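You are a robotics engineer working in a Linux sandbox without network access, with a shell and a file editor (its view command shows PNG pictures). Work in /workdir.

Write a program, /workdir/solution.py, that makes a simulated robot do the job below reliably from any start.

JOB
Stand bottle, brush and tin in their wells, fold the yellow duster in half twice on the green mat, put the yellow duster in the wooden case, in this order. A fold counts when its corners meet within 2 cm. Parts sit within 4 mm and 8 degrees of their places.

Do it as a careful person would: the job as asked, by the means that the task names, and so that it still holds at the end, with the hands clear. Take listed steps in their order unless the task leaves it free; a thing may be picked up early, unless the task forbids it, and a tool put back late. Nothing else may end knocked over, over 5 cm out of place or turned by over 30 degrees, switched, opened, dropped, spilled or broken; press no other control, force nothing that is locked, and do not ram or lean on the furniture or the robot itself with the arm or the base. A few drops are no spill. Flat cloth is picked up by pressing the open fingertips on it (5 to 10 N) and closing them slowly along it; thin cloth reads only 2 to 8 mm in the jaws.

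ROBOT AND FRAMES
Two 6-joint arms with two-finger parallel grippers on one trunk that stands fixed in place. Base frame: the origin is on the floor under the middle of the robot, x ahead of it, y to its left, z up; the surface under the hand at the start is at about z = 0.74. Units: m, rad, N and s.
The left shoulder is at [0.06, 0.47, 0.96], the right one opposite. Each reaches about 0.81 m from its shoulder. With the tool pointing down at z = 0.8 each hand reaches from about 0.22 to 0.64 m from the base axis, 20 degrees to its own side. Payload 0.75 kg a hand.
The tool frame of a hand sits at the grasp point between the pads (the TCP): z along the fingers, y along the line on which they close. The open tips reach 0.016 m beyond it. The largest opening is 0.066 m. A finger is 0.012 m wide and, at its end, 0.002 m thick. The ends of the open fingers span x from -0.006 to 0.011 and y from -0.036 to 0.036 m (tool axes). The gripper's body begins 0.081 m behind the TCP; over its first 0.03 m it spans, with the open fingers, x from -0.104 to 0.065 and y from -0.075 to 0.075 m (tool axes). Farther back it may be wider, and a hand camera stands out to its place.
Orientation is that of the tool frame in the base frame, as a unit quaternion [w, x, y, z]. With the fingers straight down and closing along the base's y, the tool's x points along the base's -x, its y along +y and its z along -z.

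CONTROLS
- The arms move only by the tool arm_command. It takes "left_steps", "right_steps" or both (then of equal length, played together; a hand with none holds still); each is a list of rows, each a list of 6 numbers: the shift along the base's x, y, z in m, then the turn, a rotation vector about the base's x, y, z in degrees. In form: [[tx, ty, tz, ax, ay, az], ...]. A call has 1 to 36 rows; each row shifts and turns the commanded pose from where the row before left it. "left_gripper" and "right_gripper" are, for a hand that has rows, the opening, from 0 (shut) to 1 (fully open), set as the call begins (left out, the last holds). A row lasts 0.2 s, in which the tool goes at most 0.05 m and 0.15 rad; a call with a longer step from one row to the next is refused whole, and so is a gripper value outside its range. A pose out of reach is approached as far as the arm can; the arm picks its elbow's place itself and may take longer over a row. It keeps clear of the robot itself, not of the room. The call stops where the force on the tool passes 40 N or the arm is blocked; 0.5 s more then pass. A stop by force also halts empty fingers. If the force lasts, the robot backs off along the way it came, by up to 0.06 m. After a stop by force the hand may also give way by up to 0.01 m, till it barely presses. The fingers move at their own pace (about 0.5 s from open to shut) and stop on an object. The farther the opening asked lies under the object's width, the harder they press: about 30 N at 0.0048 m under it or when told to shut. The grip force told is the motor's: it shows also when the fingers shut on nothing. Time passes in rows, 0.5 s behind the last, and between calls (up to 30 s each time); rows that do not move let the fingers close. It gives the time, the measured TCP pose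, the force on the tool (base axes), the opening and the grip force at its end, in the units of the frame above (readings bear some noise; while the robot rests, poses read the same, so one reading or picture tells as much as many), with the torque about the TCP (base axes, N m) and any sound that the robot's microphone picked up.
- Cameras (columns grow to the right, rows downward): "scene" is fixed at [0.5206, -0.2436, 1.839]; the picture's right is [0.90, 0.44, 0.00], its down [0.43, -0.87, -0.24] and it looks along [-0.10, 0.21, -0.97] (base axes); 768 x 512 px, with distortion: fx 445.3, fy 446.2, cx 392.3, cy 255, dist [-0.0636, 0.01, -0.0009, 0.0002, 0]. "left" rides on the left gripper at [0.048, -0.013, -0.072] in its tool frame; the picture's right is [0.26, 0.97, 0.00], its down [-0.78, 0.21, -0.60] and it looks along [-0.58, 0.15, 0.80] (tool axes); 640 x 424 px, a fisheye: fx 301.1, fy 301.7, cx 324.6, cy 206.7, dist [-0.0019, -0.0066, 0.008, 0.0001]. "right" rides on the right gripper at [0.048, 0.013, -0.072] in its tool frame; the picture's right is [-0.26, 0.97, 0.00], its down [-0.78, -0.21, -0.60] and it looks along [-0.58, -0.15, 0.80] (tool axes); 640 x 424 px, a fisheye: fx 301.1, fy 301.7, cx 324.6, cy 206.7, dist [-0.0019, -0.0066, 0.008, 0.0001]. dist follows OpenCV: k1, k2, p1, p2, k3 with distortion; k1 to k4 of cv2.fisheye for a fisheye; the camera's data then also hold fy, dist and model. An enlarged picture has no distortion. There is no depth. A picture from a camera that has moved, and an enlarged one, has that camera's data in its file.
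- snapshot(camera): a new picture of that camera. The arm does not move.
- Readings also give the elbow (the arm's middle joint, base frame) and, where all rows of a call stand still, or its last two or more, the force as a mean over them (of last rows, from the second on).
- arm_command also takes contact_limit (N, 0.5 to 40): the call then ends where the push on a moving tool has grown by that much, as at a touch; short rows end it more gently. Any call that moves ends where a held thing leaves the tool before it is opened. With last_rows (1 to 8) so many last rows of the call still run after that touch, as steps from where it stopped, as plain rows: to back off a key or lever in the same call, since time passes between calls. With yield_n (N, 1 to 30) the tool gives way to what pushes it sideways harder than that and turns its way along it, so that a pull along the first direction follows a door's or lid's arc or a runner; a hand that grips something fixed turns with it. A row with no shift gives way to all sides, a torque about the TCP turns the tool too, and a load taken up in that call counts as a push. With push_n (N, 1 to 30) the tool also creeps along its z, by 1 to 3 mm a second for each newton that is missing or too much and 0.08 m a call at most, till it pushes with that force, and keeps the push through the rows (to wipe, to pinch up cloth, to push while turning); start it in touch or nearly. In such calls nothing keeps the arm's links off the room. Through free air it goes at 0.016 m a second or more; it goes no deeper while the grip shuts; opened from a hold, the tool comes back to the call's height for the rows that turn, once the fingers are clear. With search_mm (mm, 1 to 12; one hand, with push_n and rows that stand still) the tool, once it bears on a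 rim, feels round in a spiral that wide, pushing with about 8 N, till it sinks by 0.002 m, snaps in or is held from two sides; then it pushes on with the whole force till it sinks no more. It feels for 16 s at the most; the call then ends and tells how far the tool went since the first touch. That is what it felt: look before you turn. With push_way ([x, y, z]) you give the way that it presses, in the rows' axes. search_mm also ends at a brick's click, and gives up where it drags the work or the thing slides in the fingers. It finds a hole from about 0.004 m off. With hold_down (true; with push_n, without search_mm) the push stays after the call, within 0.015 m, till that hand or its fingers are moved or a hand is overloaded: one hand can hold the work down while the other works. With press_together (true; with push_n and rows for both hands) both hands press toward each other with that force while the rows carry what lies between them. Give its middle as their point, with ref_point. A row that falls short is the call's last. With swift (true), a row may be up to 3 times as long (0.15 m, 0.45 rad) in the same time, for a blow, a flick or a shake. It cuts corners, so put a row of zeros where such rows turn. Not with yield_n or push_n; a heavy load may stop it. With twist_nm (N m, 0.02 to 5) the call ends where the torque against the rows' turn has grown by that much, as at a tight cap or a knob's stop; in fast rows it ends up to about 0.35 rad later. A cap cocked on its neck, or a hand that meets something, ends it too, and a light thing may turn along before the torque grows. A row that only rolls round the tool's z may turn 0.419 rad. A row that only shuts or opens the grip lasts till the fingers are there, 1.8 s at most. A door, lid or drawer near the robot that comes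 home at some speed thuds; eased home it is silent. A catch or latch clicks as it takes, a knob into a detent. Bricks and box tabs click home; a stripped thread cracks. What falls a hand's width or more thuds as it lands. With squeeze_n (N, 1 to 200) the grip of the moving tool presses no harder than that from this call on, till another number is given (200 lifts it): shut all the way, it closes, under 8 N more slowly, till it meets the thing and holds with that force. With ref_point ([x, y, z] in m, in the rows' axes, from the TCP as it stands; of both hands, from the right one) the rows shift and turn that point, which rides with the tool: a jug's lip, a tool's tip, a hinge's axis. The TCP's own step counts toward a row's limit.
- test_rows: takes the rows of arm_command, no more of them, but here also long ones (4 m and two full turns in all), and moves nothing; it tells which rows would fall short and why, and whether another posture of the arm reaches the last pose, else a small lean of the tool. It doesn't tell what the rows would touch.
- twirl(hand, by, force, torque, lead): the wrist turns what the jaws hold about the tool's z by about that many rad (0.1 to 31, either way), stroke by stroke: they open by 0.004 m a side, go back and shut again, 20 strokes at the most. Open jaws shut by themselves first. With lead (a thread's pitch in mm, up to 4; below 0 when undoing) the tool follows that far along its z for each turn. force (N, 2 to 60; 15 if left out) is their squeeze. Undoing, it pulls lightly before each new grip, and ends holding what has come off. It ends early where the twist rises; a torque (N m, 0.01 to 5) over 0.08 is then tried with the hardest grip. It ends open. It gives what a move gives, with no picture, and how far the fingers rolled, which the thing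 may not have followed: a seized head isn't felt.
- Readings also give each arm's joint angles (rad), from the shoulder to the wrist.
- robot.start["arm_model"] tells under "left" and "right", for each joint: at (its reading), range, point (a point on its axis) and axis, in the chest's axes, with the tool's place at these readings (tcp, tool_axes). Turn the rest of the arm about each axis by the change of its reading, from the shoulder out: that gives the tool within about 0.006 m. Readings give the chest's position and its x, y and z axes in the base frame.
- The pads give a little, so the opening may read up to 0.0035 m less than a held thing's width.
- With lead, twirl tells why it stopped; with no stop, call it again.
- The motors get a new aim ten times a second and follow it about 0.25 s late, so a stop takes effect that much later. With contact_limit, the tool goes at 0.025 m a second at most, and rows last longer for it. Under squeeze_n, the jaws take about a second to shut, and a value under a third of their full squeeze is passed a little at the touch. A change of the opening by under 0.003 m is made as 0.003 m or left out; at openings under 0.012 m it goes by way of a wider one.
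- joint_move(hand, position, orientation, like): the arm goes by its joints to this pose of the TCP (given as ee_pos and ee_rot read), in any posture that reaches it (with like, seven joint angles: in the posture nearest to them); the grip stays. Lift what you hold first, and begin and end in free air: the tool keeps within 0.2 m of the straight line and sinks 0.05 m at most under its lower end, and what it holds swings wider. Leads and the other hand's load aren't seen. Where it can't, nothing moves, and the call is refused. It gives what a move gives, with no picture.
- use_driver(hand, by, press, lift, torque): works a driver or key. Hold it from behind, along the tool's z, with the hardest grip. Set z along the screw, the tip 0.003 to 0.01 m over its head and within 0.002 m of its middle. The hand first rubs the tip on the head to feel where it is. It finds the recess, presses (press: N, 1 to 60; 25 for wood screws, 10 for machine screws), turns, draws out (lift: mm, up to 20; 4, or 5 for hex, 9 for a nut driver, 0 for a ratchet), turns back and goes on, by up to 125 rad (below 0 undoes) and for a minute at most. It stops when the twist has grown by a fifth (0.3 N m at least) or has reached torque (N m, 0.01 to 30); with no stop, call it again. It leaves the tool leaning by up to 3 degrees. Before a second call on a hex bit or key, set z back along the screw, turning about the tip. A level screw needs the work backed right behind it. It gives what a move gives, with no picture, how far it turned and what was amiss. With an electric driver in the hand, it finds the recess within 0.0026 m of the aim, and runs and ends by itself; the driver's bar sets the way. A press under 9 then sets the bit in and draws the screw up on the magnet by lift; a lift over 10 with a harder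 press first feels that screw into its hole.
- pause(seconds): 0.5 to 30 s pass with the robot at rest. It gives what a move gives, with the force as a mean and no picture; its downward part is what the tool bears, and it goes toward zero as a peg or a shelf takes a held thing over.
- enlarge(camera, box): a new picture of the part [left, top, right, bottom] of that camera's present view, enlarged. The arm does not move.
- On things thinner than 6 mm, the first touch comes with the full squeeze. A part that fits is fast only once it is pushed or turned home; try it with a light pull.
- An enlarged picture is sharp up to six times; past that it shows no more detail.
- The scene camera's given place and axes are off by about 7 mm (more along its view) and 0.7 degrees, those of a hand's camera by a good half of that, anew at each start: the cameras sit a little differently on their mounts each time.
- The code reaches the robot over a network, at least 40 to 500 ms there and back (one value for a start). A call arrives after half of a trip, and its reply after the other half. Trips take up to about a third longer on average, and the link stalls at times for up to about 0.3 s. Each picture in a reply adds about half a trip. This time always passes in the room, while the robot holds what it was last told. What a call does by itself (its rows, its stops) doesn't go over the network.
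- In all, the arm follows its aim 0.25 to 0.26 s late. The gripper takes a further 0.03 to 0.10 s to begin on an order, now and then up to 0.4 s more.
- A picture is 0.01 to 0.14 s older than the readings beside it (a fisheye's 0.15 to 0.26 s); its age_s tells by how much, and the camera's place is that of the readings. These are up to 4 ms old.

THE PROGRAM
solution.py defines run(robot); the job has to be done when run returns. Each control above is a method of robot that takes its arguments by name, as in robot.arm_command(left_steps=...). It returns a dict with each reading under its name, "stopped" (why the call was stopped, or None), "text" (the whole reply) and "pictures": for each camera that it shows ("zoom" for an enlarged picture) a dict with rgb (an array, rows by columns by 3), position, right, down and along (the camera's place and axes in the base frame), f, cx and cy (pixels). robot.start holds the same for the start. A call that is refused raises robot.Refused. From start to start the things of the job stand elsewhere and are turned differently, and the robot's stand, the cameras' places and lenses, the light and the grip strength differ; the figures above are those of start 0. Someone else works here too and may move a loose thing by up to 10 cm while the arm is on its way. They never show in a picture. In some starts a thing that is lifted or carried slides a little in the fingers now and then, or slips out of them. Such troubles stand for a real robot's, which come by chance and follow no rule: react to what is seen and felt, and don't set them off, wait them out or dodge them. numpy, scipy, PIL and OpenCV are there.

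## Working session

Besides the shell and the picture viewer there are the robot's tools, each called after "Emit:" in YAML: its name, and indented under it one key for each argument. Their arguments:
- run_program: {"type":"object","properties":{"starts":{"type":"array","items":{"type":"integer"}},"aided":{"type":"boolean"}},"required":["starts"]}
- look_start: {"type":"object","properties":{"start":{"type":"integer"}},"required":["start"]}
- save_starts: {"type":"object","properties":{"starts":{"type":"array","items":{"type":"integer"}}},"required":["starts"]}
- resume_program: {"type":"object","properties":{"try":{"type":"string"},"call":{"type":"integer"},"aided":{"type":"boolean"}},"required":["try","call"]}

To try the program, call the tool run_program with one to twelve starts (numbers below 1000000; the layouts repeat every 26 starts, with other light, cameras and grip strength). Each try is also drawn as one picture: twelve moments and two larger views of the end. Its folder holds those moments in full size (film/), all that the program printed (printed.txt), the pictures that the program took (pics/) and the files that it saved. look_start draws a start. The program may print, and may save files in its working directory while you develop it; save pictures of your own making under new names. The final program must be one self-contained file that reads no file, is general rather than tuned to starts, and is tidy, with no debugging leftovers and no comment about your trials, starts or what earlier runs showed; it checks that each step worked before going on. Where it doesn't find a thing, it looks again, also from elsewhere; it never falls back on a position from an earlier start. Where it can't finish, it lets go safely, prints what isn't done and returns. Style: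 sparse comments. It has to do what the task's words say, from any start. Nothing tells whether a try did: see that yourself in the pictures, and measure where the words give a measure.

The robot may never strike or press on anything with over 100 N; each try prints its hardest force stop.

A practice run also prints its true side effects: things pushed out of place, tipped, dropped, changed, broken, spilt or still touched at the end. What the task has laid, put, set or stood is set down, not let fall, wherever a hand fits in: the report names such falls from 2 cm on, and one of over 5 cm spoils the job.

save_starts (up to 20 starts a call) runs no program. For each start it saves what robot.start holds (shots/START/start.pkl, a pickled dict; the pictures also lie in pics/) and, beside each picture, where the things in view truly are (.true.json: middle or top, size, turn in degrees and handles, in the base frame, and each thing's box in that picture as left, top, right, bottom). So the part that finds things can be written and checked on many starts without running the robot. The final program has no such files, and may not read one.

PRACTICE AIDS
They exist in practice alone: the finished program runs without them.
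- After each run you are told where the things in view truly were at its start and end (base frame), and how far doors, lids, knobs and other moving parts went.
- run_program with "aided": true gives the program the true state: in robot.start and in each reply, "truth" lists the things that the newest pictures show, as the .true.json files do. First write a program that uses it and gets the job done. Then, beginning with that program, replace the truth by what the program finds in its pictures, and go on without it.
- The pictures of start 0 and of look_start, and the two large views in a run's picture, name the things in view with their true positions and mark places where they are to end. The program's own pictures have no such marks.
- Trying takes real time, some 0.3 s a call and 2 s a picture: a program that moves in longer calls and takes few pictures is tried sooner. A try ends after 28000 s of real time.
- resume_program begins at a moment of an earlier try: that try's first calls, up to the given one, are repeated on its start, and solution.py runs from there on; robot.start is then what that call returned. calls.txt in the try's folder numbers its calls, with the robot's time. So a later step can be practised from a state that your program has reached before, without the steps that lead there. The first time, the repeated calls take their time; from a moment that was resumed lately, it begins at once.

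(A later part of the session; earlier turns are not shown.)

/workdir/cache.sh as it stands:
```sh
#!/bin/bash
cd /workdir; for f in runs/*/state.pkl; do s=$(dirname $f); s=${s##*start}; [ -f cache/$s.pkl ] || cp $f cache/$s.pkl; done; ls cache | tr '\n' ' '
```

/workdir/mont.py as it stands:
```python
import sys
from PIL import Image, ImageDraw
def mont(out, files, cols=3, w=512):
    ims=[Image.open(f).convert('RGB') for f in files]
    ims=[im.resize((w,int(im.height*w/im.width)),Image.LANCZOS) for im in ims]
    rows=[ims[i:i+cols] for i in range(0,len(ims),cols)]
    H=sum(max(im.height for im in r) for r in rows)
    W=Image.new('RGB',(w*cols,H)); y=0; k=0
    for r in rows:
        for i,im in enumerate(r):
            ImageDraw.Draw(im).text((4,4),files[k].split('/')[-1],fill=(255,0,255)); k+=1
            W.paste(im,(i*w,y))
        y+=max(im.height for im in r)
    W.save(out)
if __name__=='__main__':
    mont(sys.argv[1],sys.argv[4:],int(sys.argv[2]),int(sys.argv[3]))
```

Emit:
run_program:
  starts: [2,8,10,3,13,22,28,34,36,29,39,48]
  aided: true

```text
start 2: the program ran to its end; ended at 163 s after 94 calls; force stops 1, the hardest at 48 N; side effects: none; picture: runs/016_start2/film.png
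truly, at the start (base frame, m): fluid bottle middle [0.62, 0.411, 0.782], turned -1.0 degrees; record brush middle [0.516, 0.405, 0.759], turned -2.0 degrees; putty tin middle [0.314, 0.382, 0.757], turned -145.0 degrees; yellow duster middle [0.555, -0.097, 0.74], its own corners [[0.384, 0.004, 0.741], [0.474, -0.271, 0.741], [0.717, -0.196, 0.741], [0.627, 0.078, 0.743]], 100% lying open; green mat top [0.435, 0.07, 0.74], turned 90.0 degrees; wooden case top [0.496, 0.21, 0.745], turned -90.0 degrees
truly, at the end (base frame, m): fluid bottle middle [0.62, 0.411, 0.782], turned -1.0 degrees; record brush middle [0.516, 0.405, 0.759], turned -2.0 degrees; putty tin middle [0.314, 0.382, 0.757], turned -145.0 degrees; yellow duster middle [0.497, 0.214, 0.752], its own corners [[0.425, 0.211, 0.746], [0.475, 0.117, 0.754], [0.483, 0.11, 0.776], [0.432, 0.195, 0.754]], 30% lying open; green mat top [0.435, 0.07, 0.74], turned 90.0 degrees; wooden case top [0.496, 0.21, 0.745], turned -90.0 degrees; switch spacer middle [0.475, -0.568, 0.807], turned -90.0 degrees; green wafer middle [0.475, -0.6, 0.795], turned -90.0 degrees; switch spacer middle [0.475, -0.568, 0.783], turned -90.0 degrees; switch spacer middle [0.475, -0.632, 0.807], turned -90.0 degrees; selector base middle [0.475, -0.6, 0.8], turned -90.0 degrees; scrap tray middle [0.49, -0.4, 0.752], turned -90.0 degrees; new wafer middle [0.45, -0.795, 0.765], turned -90.0 degrees; burnt wafer middle [0.61, -0.61, 0.743], turned -98.0 degrees; parking board middle [0.55, -0.795, 0.751], turned -90.0 degrees; wooden case middle [0.525, 0.21, 0.755], turned -90.0 degrees

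start 8: the program ran to its end; ended at 135 s after 73 calls; force stops 1, the hardest at 40 N; side effects: none; picture: runs/016_start8/film.png
truly, at the start (base frame, m): fluid bottle middle [0.702, 0.256, 0.782], turned 22.0 degrees; record brush middle [0.578, 0.409, 0.759], turned -168.0 degrees; putty tin middle [0.467, 0.426, 0.757], turned 88.0 degrees; yellow duster middle [0.501, -0.119, 0.74], its own corners [[0.337, -0.006, 0.741], [0.408, -0.287, 0.741], [0.655, -0.23, 0.741], [0.584, 0.051, 0.743]], 100% lying open; green mat top [0.435, 0.07, 0.74], turned 90.0 degrees; wooden case top [0.496, 0.21, 0.745], turned -90.0 degrees; wooden case middle [0.525, 0.21, 0.755], turned -90.0 degrees
truly, at the end (base frame, m): fluid bottle middle [0.702, 0.256, 0.782], turned 22.0 degrees; record brush middle [0.578, 0.409, 0.759], turned -168.0 degrees; putty tin middle [0.467, 0.426, 0.757], turned 88.0 degrees; yellow duster middle [0.473, 0.214, 0.762], its own corners [[0.493, 0.249, 0.747], [0.491, 0.073, 0.784], [0.551, 0.23, 0.746], [0.439, 0.195, 0.755]], 33% lying open; green mat top [0.435, 0.07, 0.74], turned 90.0 degrees; wooden case top [0.496, 0.21, 0.745], turned -90.0 degrees; green wafer middle [0.475, -0.6, 0.795], turned -90.0 degrees; selector base middle [0.475, -0.6, 0.8], turned -90.0 degrees; scrap tray middle [0.49, -0.4, 0.752], turned -90.0 degrees; new wafer middle [0.45, -0.795, 0.765], turned -90.0 degrees; wooden case middle [0.525, 0.21, 0.755], turned -90.0 degrees; scale plate middle [0.545, -0.795, 0.764], turned -90.0 degrees; parking board middle [0.55, -0.795, 0.751], turned -90.0 degrees

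start 10: the program ran to its end; ended at 187 s after 100 calls; force stops 0; side effects: none; picture: runs/016_start10/film.png
truly, at the start (base frame, m): fluid bottle middle [0.644, 0.43, 0.782], turned 54.0 degrees; record brush middle [0.479, 0.422, 0.759], turned 15.0 degrees; putty tin middle [0.575, 0.385, 0.757], turned -39.0 degrees; yellow duster middle [0.55, -0.104, 0.74], its own corners [[0.44, 0.063, 0.741], [0.401, -0.224, 0.741], [0.651, -0.264, 0.741], [0.691, 0.022, 0.743]], 100% lying open; green mat top [0.435, 0.07, 0.74], turned 90.0 degrees; wooden case top [0.496, 0.21, 0.745], turned -90.0 degrees; wooden case middle [0.525, 0.21, 0.755], turned -90.0 degrees
truly, at the end (base frame, m): fluid bottle middle [0.644, 0.43, 0.782], turned 54.0 degrees; record brush middle [0.479, 0.422, 0.759], turned 15.0 degrees; putty tin middle [0.575, 0.385, 0.757], turned -39.0 degrees; yellow duster middle [0.48, 0.207, 0.755], its own corners [[0.474, 0.122, 0.747], [0.417, 0.161, 0.746], [0.435, 0.135, 0.746], [0.442, 0.128, 0.746]], 22% lying open; green mat top [0.435, 0.07, 0.74], turned 90.0 degrees; wooden case top [0.496, 0.21, 0.745], turned -90.0 degrees; switch spacer middle [0.475, -0.568, 0.807], turned -90.0 degrees; switch spacer middle [0.475, -0.568, 0.783], turned -90.0 degrees; green wafer middle [0.475, -0.6, 0.795], turned -90.0 degrees; switch spacer middle [0.475, -0.632, 0.807], turned -90.0 degrees; selector base middle [0.475, -0.6, 0.8], turned -90.0 degrees; scrap tray middle [0.49, -0.4, 0.752], turned -90.0 degrees; new wafer middle [0.45, -0.795, 0.765], turned -90.0 degrees; burnt wafer middle [0.61, -0.61, 0.743], turned -98.0 degrees; wooden case middle [0.525, 0.21, 0.755], turned -90.0 degrees; scale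 plate middle [0.545, -0.795, 0.764], turned -90.0 degrees

start 3: the program ran to its end; ended at 180 s after 91 calls; force stops 1, the hardest at 46 N; side effects: none; picture: runs/016_start3/film.png
truly, at the start (base frame, m): fluid bottle middle [0.598, 0.371, 0.782], turned 158.0 degrees; record brush middle [0.685, 0.352, 0.759], turned 141.0 degrees; putty tin middle [0.308, 0.308, 0.757], turned 151.0 degrees; yellow duster middle [0.498, -0.175, 0.74], its own corners [[0.372, -0.02, 0.741], [0.362, -0.309, 0.741], [0.615, -0.323, 0.741], [0.625, -0.035, 0.743]], 100% lying open; green mat top [0.435, 0.02, 0.74], turned 90.0 degrees; wooden case top [0.496, 0.16, 0.745], turned -90.0 degrees
truly, at the end (base frame, m): fluid bottle middle [0.598, 0.371, 0.782], turned 158.0 degrees; record brush middle [0.685, 0.352, 0.759], turned 141.0 degrees; putty tin middle [0.308, 0.308, 0.757], turned 151.0 degrees; yellow duster middle [0.509, 0.118, 0.762], its own corners [[0.491, 0.14, 0.754], [0.448, 0.133, 0.746], [0.518, -0.003, 0.741], [0.461, 0.05, 0.745]], 33% lying open; green mat top [0.435, 0.02, 0.74], turned 90.0 degrees; wooden case top [0.496, 0.16, 0.745], turned -90.0 degrees; switch spacer middle [0.475, -0.618, 0.807], turned -90.0 degrees; switch spacer middle [0.475, -0.618, 0.783], turned -90.0 degrees; green wafer middle [0.475, -0.65, 0.795], turned -90.0 degrees; switch spacer middle [0.475, -0.682, 0.807], turned -90.0 degrees; scrap tray middle [0.49, -0.45, 0.752], turned -90.0 degrees; selector base middle [0.475, -0.65, 0.8], turned -90.0 degrees; burnt wafer middle [0.61, -0.66, 0.743], turned -98.0 degrees; new wafer middle [0.45, -0.845, 0.765], turned -90.0 degrees

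start 13: the program ran to its end; ended at 166 s after 78 calls; force stops 0; side effects: none; picture: runs/016_start13/film.png
truly, at the start (base frame, m): fluid bottle middle [0.661, 0.303, 0.782], turned -94.0 degrees; record brush middle [0.467, 0.367, 0.759], turned -27.0 degrees; putty tin middle [0.346, 0.286, 0.757], turned -169.0 degrees; yellow duster middle [0.499, -0.167, 0.74], its own corners [[0.367, -0.018, 0.741], [0.369, -0.307, 0.741], [0.622, -0.31, 0.741], [0.62, -0.021, 0.743]], 100% lying open; green mat top [0.435, 0.02, 0.74], turned 90.0 degrees; wooden case top [0.496, 0.16, 0.745], turned -90.0 degrees; wooden case middle [0.525, 0.16, 0.755], turned -90.0 degrees
truly, at the end (base frame, m): fluid bottle middle [0.661, 0.303, 0.782], turned -94.0 degrees; record brush middle [0.467, 0.367, 0.759], turned -27.0 degrees; putty tin middle [0.346, 0.286, 0.757], turned -169.0 degrees; yellow duster middle [0.48, 0.174, 0.754], its own corners [[0.491, 0.132, 0.746], [0.407, 0.121, 0.746], [0.432, 0.061, 0.752], [0.448, 0.131, 0.745]], 31% lying open; green mat top [0.435, 0.02, 0.74], turned 90.0 degrees; wooden case top [0.496, 0.16, 0.745], turned -90.0 degrees; switch spacer middle [0.475, -0.618, 0.807], turned -90.0 degrees; switch spacer middle [0.475, -0.618, 0.783], turned -90.0 degrees; green wafer middle [0.475, -0.65, 0.795], turned -90.0 degrees; switch spacer middle [0.475, -0.682, 0.807], turned -90.0 degrees; scrap tray middle [0.49, -0.45, 0.752], turned -90.0 degrees; selector base middle [0.475, -0.65, 0.8], turned -90.0 degrees; new wafer middle [0.45, -0.845, 0.765], turned -90.0 degrees; burnt wafer middle [0.61, -0.66, 0.743], turned -98.0 degrees

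start 22: the program ran to its end; ended at 198 s after 100 calls; force stops 5, the hardest at 42 N; side effects: none; picture: runs/016_start22/film.png
truly, at the start (base frame, m): fluid bottle middle [0.701, 0.239, 0.782], turned -169.0 degrees; record brush middle [0.372, 0.361, 0.759], turned 133.0 degrees; putty tin middle [0.455, 0.34, 0.757], turned 44.0 degrees; yellow duster middle [0.549, -0.145, 0.74], its own corners [[0.435, 0.018, 0.741], [0.403, -0.27, 0.741], [0.655, -0.303, 0.741], [0.686, -0.015, 0.743]], 100% lying open; green mat top [0.435, 0.02, 0.74], turned 90.0 degrees; wooden case top [0.496, 0.16, 0.745], turned -90.0 degrees; wooden case middle [0.525, 0.16, 0.755], turned -90.0 degrees
truly, at the end (base frame, m): fluid bottle middle [0.701, 0.239, 0.782], turned -169.0 degrees; record brush middle [0.372, 0.361, 0.759], turned 133.0 degrees; putty tin middle [0.455, 0.34, 0.757], turned 44.0 degrees; yellow duster middle [0.493, 0.096, 0.758], its own corners [[0.401, 0.236, 0.746], [0.437, 0.011, 0.741], [0.446, -0.034, 0.741], [0.594, 0.133, 0.762]], 42% lying open; green mat top [0.435, 0.02, 0.74], turned 90.0 degrees; wooden case top [0.496, 0.16, 0.745], turned -90.0 degrees; green wafer middle [0.475, -0.65, 0.795], turned -90.0 degrees; scrap tray middle [0.49, -0.45, 0.752], turned -90.0 degrees; switch spacer middle [0.475, -0.682, 0.807], turned -90.0 degrees; selector base middle [0.475, -0.65, 0.8], turned -90.0 degrees; new wafer middle [0.45, -0.845, 0.765], turned -90.0 degrees

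start 28: the program ran to its end; ended at 189 s after 108 calls; force stops 0; side effects: none; picture: runs/016_start28/film.png
truly, at the start (base frame, m): fluid bottle middle [0.62, 0.411, 0.782], turned -1.0 degrees; record brush middle [0.516, 0.405, 0.759], turned -2.0 degrees; putty tin middle [0.314, 0.382, 0.757], turned -145.0 degrees; yellow duster middle [0.555, -0.097, 0.74], its own corners [[0.384, 0.004, 0.741], [0.474, -0.27, 0.741], [0.717, -0.196, 0.741], [0.627, 0.078, 0.743]], 100% lying open; green mat top [0.435, 0.07, 0.74], turned 90.0 degrees; wooden case top [0.496, 0.21, 0.745], turned -90.0 degrees; wooden case middle [0.525, 0.21, 0.755], turned -90.0 degrees
truly, at the end (base frame, m): fluid bottle middle [0.62, 0.411, 0.782], turned -1.0 degrees; record brush middle [0.516, 0.405, 0.759], turned -2.0 degrees; putty tin middle [0.314, 0.382, 0.757], turned -145.0 degrees; yellow duster middle [0.497, 0.187, 0.758], its own corners [[0.491, 0.195, 0.746], [0.421, 0.139, 0.746], [0.471, 0.073, 0.741], [0.598, 0.147, 0.771]], 33% lying open; green mat top [0.435, 0.07, 0.74], turned 90.0 degrees; wooden case top [0.496, 0.21, 0.745], turned -90.0 degrees; switch spacer middle [0.475, -0.568, 0.807], turned -90.0 degrees; switch spacer middle [0.475, -0.568, 0.783], turned -90.0 degrees; green wafer middle [0.475, -0.6, 0.795], turned -90.0 degrees; switch spacer middle [0.475, -0.632, 0.807], turned -90.0 degrees; selector base middle [0.475, -0.6, 0.8], turned -90.0 degrees; scrap tray middle [0.49, -0.4, 0.752], turned -90.0 degrees; new wafer middle [0.45, -0.795, 0.765], turned -90.0 degrees; burnt wafer middle [0.61, -0.61, 0.743], turned -98.0 degrees; wooden case middle [0.525, 0.21, 0.755], turned -90.0 degrees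; scale plate middle [0.545, -0.795, 0.764], turned -90.0 degrees

start 34: the program ran to its end; ended at 159 s after 81 calls; force stops 1, the hardest at 46 N; side effects: none; picture: runs/016_start34/film.png
truly, at the start (base frame, m): fluid bottle middle [0.702, 0.256, 0.782], turned 22.0 degrees; record brush middle [0.578, 0.409, 0.759], turned -168.0 degrees; putty tin middle [0.467, 0.426, 0.757], turned 88.0 degrees; yellow duster middle [0.501, -0.119, 0.74], its own corners [[0.337, -0.006, 0.741], [0.408, -0.287, 0.741], [0.655, -0.23, 0.741], [0.584, 0.051, 0.743]], 100% lying open; green mat top [0.435, 0.07, 0.74], turned 90.0 degrees; wooden case top [0.496, 0.21, 0.745], turned -90.0 degrees; wooden case middle [0.525, 0.21, 0.755], turned -90.0 degrees
truly, at the end (base frame, m): fluid bottle middle [0.702, 0.256, 0.782], turned 22.0 degrees; record brush middle [0.578, 0.409, 0.759], turned -168.0 degrees; putty tin middle [0.467, 0.426, 0.757], turned 88.0 degrees; yellow duster middle [0.485, 0.12, 0.763], its own corners [[0.479, 0.058, 0.741], [0.38, 0.069, 0.741], [0.483, 0.072, 0.741], [0.535, 0.186, 0.747]], 26% lying open; green mat top [0.435, 0.07, 0.74], turned 90.0 degrees; wooden case top [0.496, 0.21, 0.745], turned -90.0 degrees; switch spacer middle [0.475, -0.568, 0.807], turned -90.0 degrees; green wafer middle [0.475, -0.6, 0.795], turned -90.0 degrees; selector base middle [0.475, -0.6, 0.8], turned -90.0 degrees; scrap tray middle [0.49, -0.4, 0.752], turned -90.0 degrees; new wafer middle [0.45, -0.795, 0.765], turned -90.0 degrees; burnt wafer middle [0.61, -0.61, 0.743], turned -98.0 degrees; parking board middle [0.55, -0.795, 0.751], turned -90.0 degrees; wooden case middle [0.525, 0.21, 0.755],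 turned -90.0 degrees

start 36: the program ran to its end; ended at 212 s after 99 calls; force stops 1, the hardest at 50 N; side effects: none; picture: runs/016_start36/film.png
truly, at the start (base frame, m): fluid bottle middle [0.644, 0.43, 0.782], turned 54.0 degrees; record brush middle [0.479, 0.422, 0.759], turned 15.0 degrees; putty tin middle [0.575, 0.385, 0.757], turned -39.0 degrees; yellow duster middle [0.55, -0.104, 0.74], its own corners [[0.44, 0.063, 0.741], [0.401, -0.224, 0.741], [0.651, -0.264, 0.741], [0.691, 0.022, 0.743]], 100% lying open; green mat top [0.435, 0.07, 0.74], turned 90.0 degrees; wooden case top [0.496, 0.21, 0.745], turned -90.0 degrees; wooden case middle [0.525, 0.21, 0.755], turned -90.0 degrees
truly, at the end (base frame, m): fluid bottle middle [0.644, 0.43, 0.782], turned 54.0 degrees; record brush middle [0.479, 0.422, 0.759], turned 15.0 degrees; putty tin middle [0.575, 0.385, 0.757], turned -39.0 degrees; yellow duster middle [0.509, 0.214, 0.754], its own corners [[0.431, 0.185, 0.746], [0.47, 0.146, 0.746], [0.445, 0.129, 0.747], [0.422, 0.223, 0.754]], 30% lying open; green mat top [0.435, 0.07, 0.74], turned 90.0 degrees; wooden case top [0.496, 0.21, 0.745], turned -90.0 degrees; switch spacer middle [0.475, -0.568, 0.807], turned -90.0 degrees; green wafer middle [0.475, -0.6, 0.795], turned -90.0 degrees; selector base middle [0.475, -0.6, 0.8], turned -90.0 degrees; scrap tray middle [0.49, -0.4, 0.752], turned -90.0 degrees; new wafer middle [0.45, -0.795, 0.765], turned -90.0 degrees; burnt wafer middle [0.61, -0.61, 0.743], turned -98.0 degrees; wooden case middle [0.525, 0.21, 0.755], turned -90.0 degrees; scale plate middle [0.545, -0.795, 0.764], turned -90.0 degrees

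start 29: the program ran to its end; ended at 182 s after 96 calls; force stops 1, the hardest at 40 N; side effects: none; picture: runs/016_start29/film.png
truly, at the start (base frame, m): fluid bottle middle [0.598, 0.371, 0.782], turned 158.0 degrees; record brush middle [0.685, 0.352, 0.759], turned 141.0 degrees; putty tin middle [0.308, 0.308, 0.757], turned 151.0 degrees; yellow duster middle [0.498, -0.175, 0.74], its own corners [[0.372, -0.02, 0.741], [0.362, -0.309, 0.741], [0.615, -0.323, 0.741], [0.625, -0.035, 0.743]], 100% lying open; green mat top [0.435, 0.02, 0.74], turned 90.0 degrees; wooden case top [0.496, 0.16, 0.745], turned -90.0 degrees
truly, at the end (base frame, m): fluid bottle middle [0.598, 0.371, 0.782], turned 158.0 degrees; record brush middle [0.685, 0.352, 0.759], turned 141.0 degrees; putty tin middle [0.308, 0.308, 0.757], turned 151.0 degrees; yellow duster middle [0.493, 0.179, 0.754], its own corners [[0.431, 0.181, 0.746], [0.432, 0.092, 0.746], [0.46, 0.063, 0.746], [0.437, 0.18, 0.751]], 30% lying open; green mat top [0.435, 0.02, 0.74], turned 90.0 degrees; wooden case top [0.496, 0.16, 0.745], turned -90.0 degrees; switch spacer middle [0.475, -0.618, 0.807], turned -90.0 degrees; switch spacer middle [0.475, -0.618, 0.783], turned -90.0 degrees; green wafer middle [0.475, -0.65, 0.795], turned -90.0 degrees; switch spacer middle [0.475, -0.682, 0.807], turned -90.0 degrees; scrap tray middle [0.49, -0.45, 0.752], turned -90.0 degrees; selector base middle [0.475, -0.65, 0.8], turned -90.0 degrees; burnt wafer middle [0.61, -0.66, 0.743], turned -98.0 degrees; new wafer middle [0.45, -0.845, 0.765], turned -90.0 degrees

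start 39: the program ran to its end; ended at 137 s after 75 calls; force stops 1, the hardest at 51 N; side effects: none; picture: runs/016_start39/film.png
truly, at the start (base frame, m): fluid bottle middle [0.661, 0.303, 0.782], turned -94.0 degrees; record brush middle [0.467, 0.367, 0.759], turned -27.0 degrees; putty tin middle [0.346, 0.286, 0.757], turned -169.0 degrees; yellow duster middle [0.499, -0.167, 0.74], its own corners [[0.367, -0.018, 0.741], [0.369, -0.307, 0.741], [0.622, -0.31, 0.741], [0.62, -0.021, 0.743]], 100% lying open; green mat top [0.435, 0.02, 0.74], turned 90.0 degrees; wooden case top [0.496, 0.16, 0.745], turned -90.0 degrees; wooden case middle [0.525, 0.16, 0.755], turned -90.0 degrees
truly, at the end (base frame, m): fluid bottle middle [0.661, 0.303, 0.782], turned -94.0 degrees; record brush middle [0.467, 0.367, 0.759], turned -27.0 degrees; putty tin middle [0.346, 0.286, 0.757], turned -169.0 degrees; yellow duster middle [0.497, 0.112, 0.765], its own corners [[0.507, 0.14, 0.767], [0.495, 0.077, 0.768], [0.49, -0.005, 0.741], [0.583, 0.04, 0.774]], 36% lying open; green mat top [0.435, 0.02, 0.74], turned 90.0 degrees; wooden case top [0.496, 0.16, 0.745], turned -90.0 degrees; switch spacer middle [0.475, -0.618, 0.807], turned -90.0 degrees; switch spacer middle [0.475, -0.618, 0.783], turned -90.0 degrees; green wafer middle [0.475, -0.65, 0.795], turned -90.0 degrees; switch spacer middle [0.475, -0.682, 0.807], turned -90.0 degrees; scrap tray middle [0.49, -0.45, 0.752], turned -90.0 degrees; selector base middle [0.475, -0.65, 0.8], turned -90.0 degrees; burnt wafer middle [0.61, -0.66, 0.743], turned -98.0 degrees; new wafer middle [0.45, -0.845, 0.765], turned -90.0 degrees

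start 48: the program ran to its end; ended at 189 s after 102 calls; force stops 0; side effects: none; picture: runs/016_start48/film.png
truly, at the start (base frame, m): fluid bottle middle [0.701, 0.239, 0.782], turned -169.0 degrees; record brush middle [0.372, 0.361, 0.759], turned 133.0 degrees; putty tin middle [0.455, 0.34, 0.757], turned 44.0 degrees; yellow duster middle [0.549, -0.145, 0.74], its own corners [[0.435, 0.018, 0.741], [0.403, -0.27, 0.741], [0.655, -0.303, 0.741], [0.686, -0.015, 0.743]], 100% lying open; green mat top [0.435, 0.02, 0.74], turned 90.0 degrees; wooden case top [0.496, 0.16, 0.745], turned -90.0 degrees; wooden case middle [0.525, 0.16, 0.755], turned -90.0 degrees
truly, at the end (base frame, m): fluid bottle middle [0.701, 0.239, 0.782], turned -169.0 degrees; record brush middle [0.372, 0.361, 0.759], turned 133.0 degrees; putty tin middle [0.455, 0.34, 0.757], turned 44.0 degrees; yellow duster middle [0.499, 0.154, 0.759], its own corners [[0.432, 0.191, 0.749], [0.423, 0.061, 0.762], [0.453, 0.042, 0.772], [0.489, 0.193, 0.762]], 34% lying open; green mat top [0.435, 0.02, 0.74], turned 90.0 degrees; wooden case top [0.496, 0.16, 0.745], turned -90.0 degrees; green wafer middle [0.475, -0.65, 0.795], turned -90.0 degrees; switch spacer middle [0.475, -0.682, 0.807], turned -90.0 degrees; scrap tray middle [0.49, -0.45, 0.752], turned -90.0 degrees; selector base middle [0.475, -0.65, 0.8], turned -90.0 degrees; new wafer middle [0.45, -0.845, 0.765], turned -90.0 degrees
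```

```bash
cd /workdir; ./cache.sh; echo; for s in 2 8 10 3 13 22 28 34 36 29 39 48; do echo == $s; grep -E '^(dragged c|dragged w|FOLD1|FOLD2|kind|retry|STOP|out of|edge uns|hang2|shift)' runs/016_start$s/log.txt | uniq | cut -c1-175; done
```

```text
10.pkl 112.pkl 13.pkl 138.pkl 2.pkl 22.pkl 28.pkl 29.pkl 3.pkl 34.pkl 36.pkl 39.pkl 48.pkl 60.pkl 65.pkl 8.pkl 86.pkl 
== 2
dragged w [0.0659, 0.0659] [[285, 15, 741], [335, -270, 741], [586, -229, 741], [537, 52, 743]] top 0.743 open 1.0 AD 255 BC 254 max 387
FOLD1 w [0.0302, 0.0296] [[310, 42, 749], [311, -244, 742], [309, -265, 741], [330, 16, 741]] top 0.755 open 0.5 AD 34 BC 21 max 307
kind aL roll 2
edge unseen
hang2 w [0.0023, 0.0021] [[314, -87, 796], [313, -208, 806], [318, -190, 781], [317, -120, 809]] top 0.916 open 0.18 AD 36 BC 31 max 121
hang2 w [0.0023, 0.0021] [[313, -87, 796], [313, -207, 806], [318, -190, 781], [317, -121, 810]] top 0.916 open 0.19 AD 37 BC 31 max 120
FOLD2 w [0.0352, 0.035] [[291, -21, 741], [335, -118, 742], [337, -134, 741], [301, -40, 756]] top 0.776 open 0.3 AD 26 BC 16 max 122
== 8
dragged w [0.066, 0.0403] [[273, -23, 741], [327, -276, 741], [574, -218, 741], [524, 13, 743]] top 0.77 open 0.9 AD 254 BC 254 max 359
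STOP stopped in row 2 (right hand): the held thing left the tool; the commanded pose is now the measured one
FOLD1 w [0.0297, 0.03] [[374, 76, 741], [289, -181, 741], [480, -114, 741], [321, -2, 750]] top 0.788 open 0.48 AD 95 BC 202 max 271
kind bL roll 2
edge unseen
STOP stopped in row 3 (right hand): the force on the tool passed its limit at 40 N (the readings are from after the stop) (hand on the other arm); the commanded pose is now th
hang2 w [0.0022, 0.0017] [[340, -140, 793], [308, -175, 741], [485, -221, 876], [366, -169, 790]] top 0.897 open 0.2 AD 39 BC 227 max 227
hang2 w [0.0022, 0.0017] [[340, -140, 793], [308, -175, 741], [484, -221, 876], [366, -169, 790]] top 0.897 open 0.2 AD 39 BC 227 max 227
FOLD2 w [0.0352, 0.0346] [[360, -22, 741], [302, -144, 741], [466, -12, 741], [334, -95, 745]] top 0.791 open 0.39 AD 78 BC 211 max 211
== 10
dragged w [0.0659, 0.0659] [[323, 66, 741], [271, -220, 741], [521, -268, 741], [572, 13, 743]] top 0.743 open 1.0 AD 255 BC 255 max 388
retry left
FOLD1 w [0.0298, 0.0298] [[343, 44, 741], [296, -242, 741], [300, -253, 741], [344, 32, 741]] top 0.76 open 0.51 AD 12 BC 12 max 300
kind bR roll 2
hang2 w [0.0, 0.0029] [[362, -172, 742], [332, -184, 748], [334, -194, 741], [361, -171, 740]] top 0.911 open 0.12 AD 2 BC 12 max 36
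hang2 w [0.0, 0.0029] [[362, -172, 742], [331, -184, 748], [334, -194, 741], [361, -171, 740]] top 0.911 open 0.12 AD 2 BC 13 max 36
FOLD2 w [0.0349, 0.0349] [[365, -135, 741], [326, -158, 741], [343, -163, 741], [357, -168, 741]] top 0.772 open 0.24 AD 34 BC 18 max 45
== 3
dragged w [0.066, 0.0399] [[292, -43, 741], [298, -302, 741], [551, -292, 741], [545, -56, 743]] top 0.769 open 0.89 AD 253 BC 253 max 359
edge unseen
FOLD1 w [0.0304, 0.03] [[315, 39, 741], [290, -246, 741], [294, -254, 741], [375, 17, 741]] top 0.762 open 0.46 AD 64 BC 9 max 294
kind aS roll 2
hang2 w [0.0017, 0.0017] [[300, -78, 813], [346, -194, 776], [413, -216, 753], [369, -127, 743]] top 0.92 open 0.2 AD 110 BC 74 max 188
hang2 w [0.0017, 0.0017] [[298, -80, 812], [347, -193, 776], [414, -218, 753], [374, -126, 742]] top 0.92 open 0.2 AD 113 BC 75 max 190
FOLD2 w [0.0347, 0.0347] [[261, -28, 741], [310, -118, 742], [379, -158, 741], [359, -96, 741]] top 0.772 open 0.32 AD 119 BC 80 max 176
STOP stopped in row 18 (left hand): the force on the tool passed its limit at 46 N (the readings are from after the stop); the commanded pose is now the measured one
== 13
dragged w [0.0659, 0.0659] [[315, -18, 741], [304, -307, 741], [557, -320, 741], [569, -35, 743]] top 0.743 open 1.0 AD 255 BC 253 max 387
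edge unseen
retry right
FOLD1 w [0.0298, 0.0296] [[340, 45, 741], [296, -240, 741], [295, -259, 741], [321, 28, 741]] top 0.762 open 0.54 AD 25 BC 19 max 307
kind aR roll 2
hang2 w [0.0017, 0.0019] [[383, -136, 768], [320, -213, 807], [333, -205, 770], [325, -132, 786]] top 0.914 open 0.2 AD 61 BC 40 max 107
FOLD2 w [0.0347, 0.0349] [[389, -62, 743], [314, -90, 741], [338, -143, 741], [329, -68, 741]] top 0.775 open 0.31 AD 60 BC 58 max 96
== 22
dragged w [0.066, 0.0398] [[314, -2, 741], [306, -257, 741], [559, -253, 741], [565, -37, 743]] top 0.773 open 0.85 AD 253 BC 253 max 351
edge unseen
FOLD1 w [0.0304, 0.0301] [[314, 35, 741], [307, -255, 741], [313, -267, 741], [310, 13, 741]] top 0.769 open 0.43 AD 22 BC 13 max 302
kind aL roll 2
STOP stopped in row 2 (left hand): the force on the tool passed its limit at 42 N (the readings are from after the stop) (hand on the other arm); the commanded pose is now the
STOP stopped in row 14 (left hand): the force on the tool passed its limit at 40 N (the readings are from after the stop) (hand on the other arm); the commanded pose is now th
STOP stopped in row 6 (right hand): the force on the tool passed its limit at 40 N (the readings are from after the stop) (hand on the other arm); the commanded pose is now th
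STOP stopped in row 4 (left hand): the force on the tool passed its limit at 40 N (the readings are from after the stop); the commanded pose is now the measured one
hang2 w [0.0, 0.0] [[312, 35, 741], [307, -254, 741], [312, -267, 741], [308, 14, 741]] top 0.768 open 0.44 AD 21 BC 14 max 302
STOP stopped in row 13 (left hand): the force on the tool passed its limit at 40 N (the readings are from after the stop); the commanded pose is now the measured one
FOLD2 w [0.0349, 0.0349] [[312, 35, 741], [307, -254, 741], [312, -267, 741], [308, 14, 741]] top 0.768 open 0.44 AD 21 BC 14 max 302
== 28
dragged w [0.0659, 0.0659] [[384, 3, 741], [473, -269, 741], [717, -196, 741], [627, 78, 743]] top 0.743 open 1.0 AD 254 BC 255 max 388
edge unseen
retry left
retry right
STOP stopped in row 11 (left hand): the held thing left the tool; the commanded pose is now the measured one
FOLD1 w [0.0301, 0.0298] [[298, 27, 742], [326, -257, 756], [338, -252, 741], [295, 28, 741]] top 0.762 open 0.49 AD 3 BC 20 max 287
kind aL roll 1
hang2 w [0.0018, 0.0018] [[315, -153, 800], [331, -215, 783], [363, -210, 741], [451, -152, 755]] top 0.919 open 0.19 AD 143 BC 53 max 143
hang2 w [0.0018, 0.0018] [[315, -153, 800], [331, -214, 783], [363, -210, 741], [453, -152, 756]] top 0.919 open 0.19 AD 145 BC 53 max 145
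FOLD2 w [0.0347, 0.0347] [[283, -52, 741], [311, -114, 748], [318, -160, 741], [469, -107, 742]] top 0.766 open 0.39 AD 194 BC 47 max 194
== 34
dragged w [0.0661, 0.0403] [[272, -24, 741], [329, -277, 741], [575, -217, 741], [524, 13, 743]] top 0.769 open 0.9 AD 255 BC 253 max 359
retry right
FOLD1 w [0.0304, 0.0304] [[307, 0, 741], [309, -239, 741], [330, -219, 749], [511, -149, 743]] top 0.768 open 0.55 AD 253 BC 30 max 253
kind bL roll 1
hang2 w [0.0, 0.002] [[484, -69, 741], [390, -188, 741], [429, -134, 743], [468, -191, 832]] top 0.915 open 0.23 AD 153 BC 67 max 153
out of reach left [ 0.261 -0.026  0.77 ]
FOLD2 w [0.0349, 0.0349] [[485, -69, 741], [390, -188, 741], [437, -134, 741], [483, -78, 752]] top 0.79 open 0.29 AD 14 BC 72 max 152
edge unseen
STOP stopped in row 11 (left hand): the force on the tool passed its limit at 46 N (the readings are from after the stop); the commanded pose is now the measured one
== 36
dragged w [0.0659, 0.0659] [[440, 63, 741], [398, -219, 741], [648, -264, 741], [691, 22, 743]] top 0.744 open 1.0 AD 254 BC 254 max 388
out of reach left [0.563 0.027 0.74 ]
edge unseen
shift [0.002 0.012 0.   ]
FOLD1 w [0.0296, 0.03] [[366, 52, 741], [292, -227, 742], [290, -251, 741], [347, 28, 741]] top 0.761 open 0.51 AD 31 BC 24 max 312
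kind bR roll 1
hang2 w [0.002, 0.002] [[337, -132, 768], [300, -205, 777], [291, -202, 761], [309, -132, 796]] top 0.913 open 0.14 AD 40 BC 19 max 84
hang2 w [0.002, 0.002] [[337, -133, 768], [300, -207, 777], [292, -201, 761], [307, -136, 796]] top 0.913 open 0.14 AD 41 BC 19 max 83
FOLD2 w [0.0347, 0.0351] [[315, -105, 741], [295, -126, 742], [285, -143, 741], [278, -54, 750]] top 0.777 open 0.3 AD 64 BC 20 max 90
STOP stopped in row 7 (left hand): the force on the tool passed its limit at 50 N (the readings are from after the stop); the commanded pose is now the measured one
== 29
dragged w [0.066, 0.0403] [[293, -41, 741], [298, -300, 741], [552, -288, 741], [546, -57, 743]] top 0.769 open 0.89 AD 254 BC 254 max 358
edge unseen
shift [ 0.    -0.001  0.   ]
FOLD1 w [0.0297, 0.0297] [[315, 40, 741], [293, -249, 741], [296, -249, 741], [342, 7, 741]] top 0.768 open 0.47 AD 43 BC 3 max 290
kind aS roll 1
hang2 w [0.0023, 0.002] [[312, -98, 798], [337, -210, 801], [351, -223, 776], [330, -125, 809]] top 0.92 open 0.18 AD 34 BC 31 max 133
hang2 w [0.0023, 0.002] [[312, -97, 798], [337, -209, 801], [351, -222, 776], [330, -124, 809]] top 0.92 open 0.18 AD 34 BC 31 max 133
FOLD2 w [0.0353, 0.035] [[279, -34, 741], [313, -134, 741], [333, -153, 741], [293, -34, 752]] top 0.776 open 0.3 AD 18 BC 28 max 131
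edge unseen
STOP stopped in row 15 (left hand): the force on the tool passed its limit at 40 N (the readings are from after the stop); the commanded pose is now the measured one
== 39
dragged w [0.0659, 0.0659] [[314, -16, 741], [300, -306, 741], [554, -320, 741], [567, -36, 743]] top 0.743 open 1.0 AD 254 BC 254 max 387
shift [0.    0.006 0.   ]
FOLD1 w [0.0296, 0.0296] [[331, 50, 741], [297, -236, 741], [307, -251, 741], [332, 37, 741]] top 0.764 open 0.5 AD 13 BC 18 max 302
kind aR roll 1
hang2 w [0.0021, 0.0021] [[330, -114, 767], [320, -188, 803], [336, -187, 779], [332, -125, 782]] top 0.916 open 0.19 AD 19 BC 29 max 83
hang2 w [0.0021, 0.0021] [[330, -114, 767], [320, -187, 803], [336, -187, 779], [332, -125, 782]] top 0.916 open 0.19 AD 19 BC 29 max 82
FOLD2 w [0.0353, 0.0351] [[325, -62, 741], [299, -112, 741], [333, -137, 741], [350, -56, 743]] top 0.776 open 0.29 AD 26 BC 42 max 83
STOP stopped in row 16 (left hand): the force on the tool passed its limit at 51 N (the readings are from after the stop); the commanded pose is now the measured one
== 48
dragged w [0.0661, 0.04] [[311, -1, 741], [302, -259, 741], [555, -254, 741], [562, -38, 743]] top 0.776 open 0.86 AD 254 BC 253 max 351
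edge unseen
shift [-0.    -0.001  0.   ]
FOLD1 w [0.0301, 0.0301] [[325, 37, 741], [299, -251, 741], [300, -239, 741], [349, -5, 741]] top 0.781 open 0.44 AD 48 BC 12 max 289
kind aL roll 1
hang2 w [0.0027, 0.002] [[286, -143, 819], [353, -207, 782], [364, -188, 775], [327, -150, 847]] top 0.927 open 0.19 AD 50 BC 23 max 100
hang2 w [0.0027, 0.002] [[286, -143, 819], [352, -208, 782], [364, -188, 775], [327, -150, 847]] top 0.927 open 0.18 AD 50 BC 24 max 100
FOLD2 w [0.0347, 0.0349] [[271, 3, 741], [317, -135, 741], [334, -135, 741], [314, 20, 752]] top 0.778 open 0.31 AD 48 BC 17 max 157
```

```bash
cd /workdir && f=""; for s in 2 10 13 39; do f="$f $(ls runs/016_start$s/pics/*zoom.png | tail -4 | head -3)"; done; python3 mont.py v/a.png 6 260 $f; for s in 2 10 13 39 28 36; do echo == $s; grep -E '^(gauge|push|shut|dragged [rl]|edges)' runs/016_start$s/log.txt | head -9 | cut -c1-150; done
```

```text
== 2
gauge [[-0.002, -0.001, -0.001], [-0.007, -0.003, -0.001], [-0.006, -0.007, -0.001], [-0.001, -0.005, -0.003]]
dragged r t 62.4 [ 0.337 -0.126  0.758] err [17.7 11.4  1.7] [ 2.6 -3.1  1.2] F [9.4, 6.0, 12.8] w 0.0659 
edges by hand [ 0.    -0.001  0.   ] [-0.     0.001  0.   ]
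push l t 79.1 [0.409 0.003 0.759] err [ 0.  -0.1  2.6] [ 0.   0.  -0.2] F [-6.2, 8.7, 10.4] w 0.0401 
push r t 79.1 [ 0.446 -0.239  0.757] err [-1.2 -1.2  0.7] [ 0.5 -0.4 -0.3] F [-1.5, -1.7, 14.8] w 0.0405 
shut l t 82.3 [0.408 0.001 0.759] err [-0.3 -2.6  2.8] [-0.3 -0.2 -0.3] F [-7.5, 9.4, 10.6] w 0.0013 
shut r t 82.3 [ 0.446 -0.238  0.757] err [-1.1 -0.   0.7] [ 0.6 -0.4 -0.3] F [-1.4, -0.2, 11.2] w 0.0017 
push l t 107.2 [ 0.324 -0.111  0.761] err [ 3.6 -3.4  5.3] [-1.1 -0.4  0.1] F [-4.2, 9.1, 9.8] w 0.0452 
shut l t 110.6 [ 0.326 -0.112  0.761] err [ 5.9 -4.4  5.3] [-1.2 -0.6  0.5] F [-4.4, 8.1, 7.9] w 0.0023 
== 10
gauge [[0.004, 0.006, -0.001], [0.008, 0.009, -0.001], [0.006, 0.013, -0.001], [0.003, 0.011, -0.003]]
dragged r t 65.2 [ 0.335 -0.078  0.759] err [15.6  9.5  3.2] [ 2.8 -2.9  0.6] F [12.8, 7.7, 12.2] w 0.0656 
edges by hand [0. 0. 0.] [-0.    -0.001  0.   ]
push l t 82.4 [0.451 0.017 0.76 ] err [ 3.9 -3.4  3.2] [-1.1 -1.1 -0. ] F [-10.5, 12.5, 11.6] w 0.0406 
push r t 82.4 [ 0.407 -0.216  0.758] err [1.7 2.8 1.6] [ 0.4 -0.4  0.2] F [0.0, -2.8, 14.0] w 0.0403 
shut l t 86.1 [0.45  0.015 0.759] err [ 3.  -5.3  2.7] [-1.1 -0.9 -0.2] F [-1.8, 2.1, 9.7] w 0.0 
shut r t 86.1 [ 0.406 -0.215  0.758] err [0.1 3.9 1.6] [ 0.4 -0.1  0.2] F [-0.8, 0.3, 9.8] w 0.0019 
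push l t 92.3 [0.446 0.014 0.759] err [ 0.1 -1.1  2.7] [-0.1 -0.  -0.2] F [-6.8, 8.3, 10.0] w 0.0502 
shut l t 95.8 [0.447 0.012 0.759] err [ 0.8 -3.2  2.8] [-0.4 -0.1 -0.1] F [-11.1, 13.1, 10.2] w 0.0019 
== 13
gauge [[0.003, 0.003, -0.001], [0.002, 0.005, -0.001], [0.002, 0.004, -0.001], [0.003, 0.002, -0.003]]
dragged r t 19.0 [ 0.336 -0.159  0.759] err [15.8  9.9  3.1] [ 3.1 -3.5  0.5] F [10.2, 6.3, 12.2] w 0.0659 
edges by hand [0. 0. 0.] [0.    0.001 0.   ]
shut l t 48.6 [ 0.44  -0.051  0.76 ] err [ 3.1 -8.5  4.1] [-1.6 -1.2 -0.1] F [-6.5, 8.1, 9.9] w 0.0019 
shut r t 52.2 [ 0.427 -0.293  0.759] err [1.1 0.4 1.9] [ 0.4 -0.1  0.1] F [-0.5, 1.1, 9.9] w 0.0 
push r t 59.6 [ 0.429 -0.285  0.759] err [2.5 1.9 2. ] [ 0.4 -0.5 -0.3] F [-5.2, -2.6, 9.2] w 0.0504 
shut r t 63.3 [ 0.431 -0.284  0.758] err [4.5 3.3 1.8] [ 0.5 -0.8 -0.2] F [-8.1, -3.3, 9.7] w 0.0017 
push r t 94.1 [ 0.416 -0.125  0.759] err [2.7 2.4 2.6] [ 0.7 -0.4  0.2] F [-4.8, -3.0, 12.8] w 0.0441 
shut r t 96.9 [ 0.418 -0.124  0.759] err [4.9 3.2 3.2] [ 0.9 -0.7 -0.2] F [-1.9, -1.1, 10.6] w 0.0019 
== 39
gauge [[0.003, 0.004, -0.001], [0.004, 0.007, -0.001], [0.001, 0.005, -0.001], [0.002, 0.002, -0.003]]
dragged r t 16.7 [ 0.335 -0.158  0.76 ] err [14.7 10.   3.8] [ 3.2 -3.5  0.8] F [11.1, 5.0, 12.8] w 0.0659 
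edges by hand [-0.    -0.004  0.   ] [-0.    -0.001  0.   ]
push l t 32.2 [ 0.437 -0.045  0.761] err [ 2.7 -4.2  4.1] [-1.2 -0.4  0.3] F [-7.1, 10.1, 9.3] w 0.0401 
shut l t 39.2 [ 0.437 -0.049  0.761] err [ 2.4 -7.5  4.1] [-1.6 -0.9  0.2] F [-3.1, 5.8, 10.0] w 0.0023 
push r t 43.4 [ 0.424 -0.288  0.759] err [0.9 1.8 2.4] [ 0.6 -0.  -0. ] F [-3.7, -2.4, 12.4] w 0.0403 
shut r t 50.4 [ 0.424 -0.288  0.759] err [0.8 2.2 2.5] [ 0.6  0.1 -0.1] F [-1.9, -0.3, 10.8] w 0.0027 
push r t 74.8 [ 0.418 -0.118  0.759] err [2.6 2.2 3.3] [ 0.7  0.1 -0.6] F [-3.1, -3.3, 11.9] w 0.0451 
shut r t 77.2 [ 0.418 -0.118  0.76 ] err [2.8 2.7 3.7] [ 0.8  0.1 -0.6] F [-3.2, -0.9, 9.7] w 0.0088 
== 28
gauge [[0.0, 0.002, -0.001], [-0.005, 0.002, -0.001], [-0.006, -0.003, -0.001], [0.0, -0.002, -0.003]]
dragged r t 62.8 [ 0.339 -0.123  0.756] err [20.4  9.3  0.5] [ 2.8 -3.5  1.6] F [14.6, 5.6, 8.6] w 0.0659 
edges by hand [0. 0. 0.] [ 0.    -0.001  0.   ]
shut l t 84.0 [0.51  0.017 0.759] err [ 3.7 -1.2  2.6] [-1.3 -0.4 -0.1] F [-10.2, 7.9, 8.4] w 0.0 
shut r t 86.9 [ 0.565 -0.223  0.756] err [ 3.6 -0.4 -0.6] [ 0.5 -1.4  0. ] F [-11.7, -5.4, 9.1] w 0.0 
push l t 92.7 [0.512 0.01  0.76 ] err [ 4.3 -2.6  3. ] [-0.9 -0.7  0.4] F [-12.0, 10.8, 10.7] w 0.0502 
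shut l t 96.1 [0.513 0.007 0.759] err [ 5.6 -5.3  2.6] [-1.3 -1.2 -0.1] F [-6.9, 4.9, 9.9] w 0.0014 
push r t 102.0 [ 0.565 -0.216  0.756] err [ 4.5  1.2 -0.4] [ 0.3 -1.2 -0.4] F [-12.0, -6.0, 11.4] w 0.0509 
shut r t 104.5 [ 0.565 -0.215  0.756] err [ 4.7  1.7 -0.9] [ 0.5 -1.2  0. ] F [-5.6, -2.0, 9.2] w 0.0019 
== 36
gauge [[0.003, 0.006, -0.001], [0.004, 0.009, -0.001], [0.001, 0.01, -0.001], [0.002, 0.008, -0.003]]
dragged r t 69.7 [ 0.344 -0.08   0.759] err [24.   7.5  3.2] [ 3.  -3.3  0.7] F [16.3, 7.7, 8.3] w 0.0655 
edges by hand [0. 0. 0.] [0.    0.001 0.   ]
push l t 88.0 [0.543 0.045 0.758] err [-21.6  10.6   3.4] [-1.   0.4 -0.2] F [14.5, -5.7, 2.9] w 0.0402 
shut l t 93.9 [0.542 0.044 0.758] err [-22.9   9.5   3.5] [-1.5  0.4  0.2] F [7.9, -3.1, 2.8] w 0.0016 
push r t 99.3 [ 0.529 -0.216  0.758] err [ 0.4 -0.7  1.7] [ 0.  -0.2 -0.1] F [-7.2, -4.1, 11.8] w 0.0406 
shut r t 106.5 [ 0.53  -0.216  0.758] err [ 1.7 -0.5  1.8] [ 0.3 -0.3 -0.2] F [-4.8, -1.9, 8.5] w 0.0031 
push r t 136.7 [ 0.429 -0.112  0.758] err [1.9 0.8 2.2] [ 0.  -0.4  0.3] F [-8.5, -8.2, 9.7] w 0.0445 
shut r t 143.9 [ 0.431 -0.11   0.757] err [3.8 2.8 1.9] [ 0.5 -0.4  0.1] F [-5.9, -3.8, 9.5] w 0.0023 
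```

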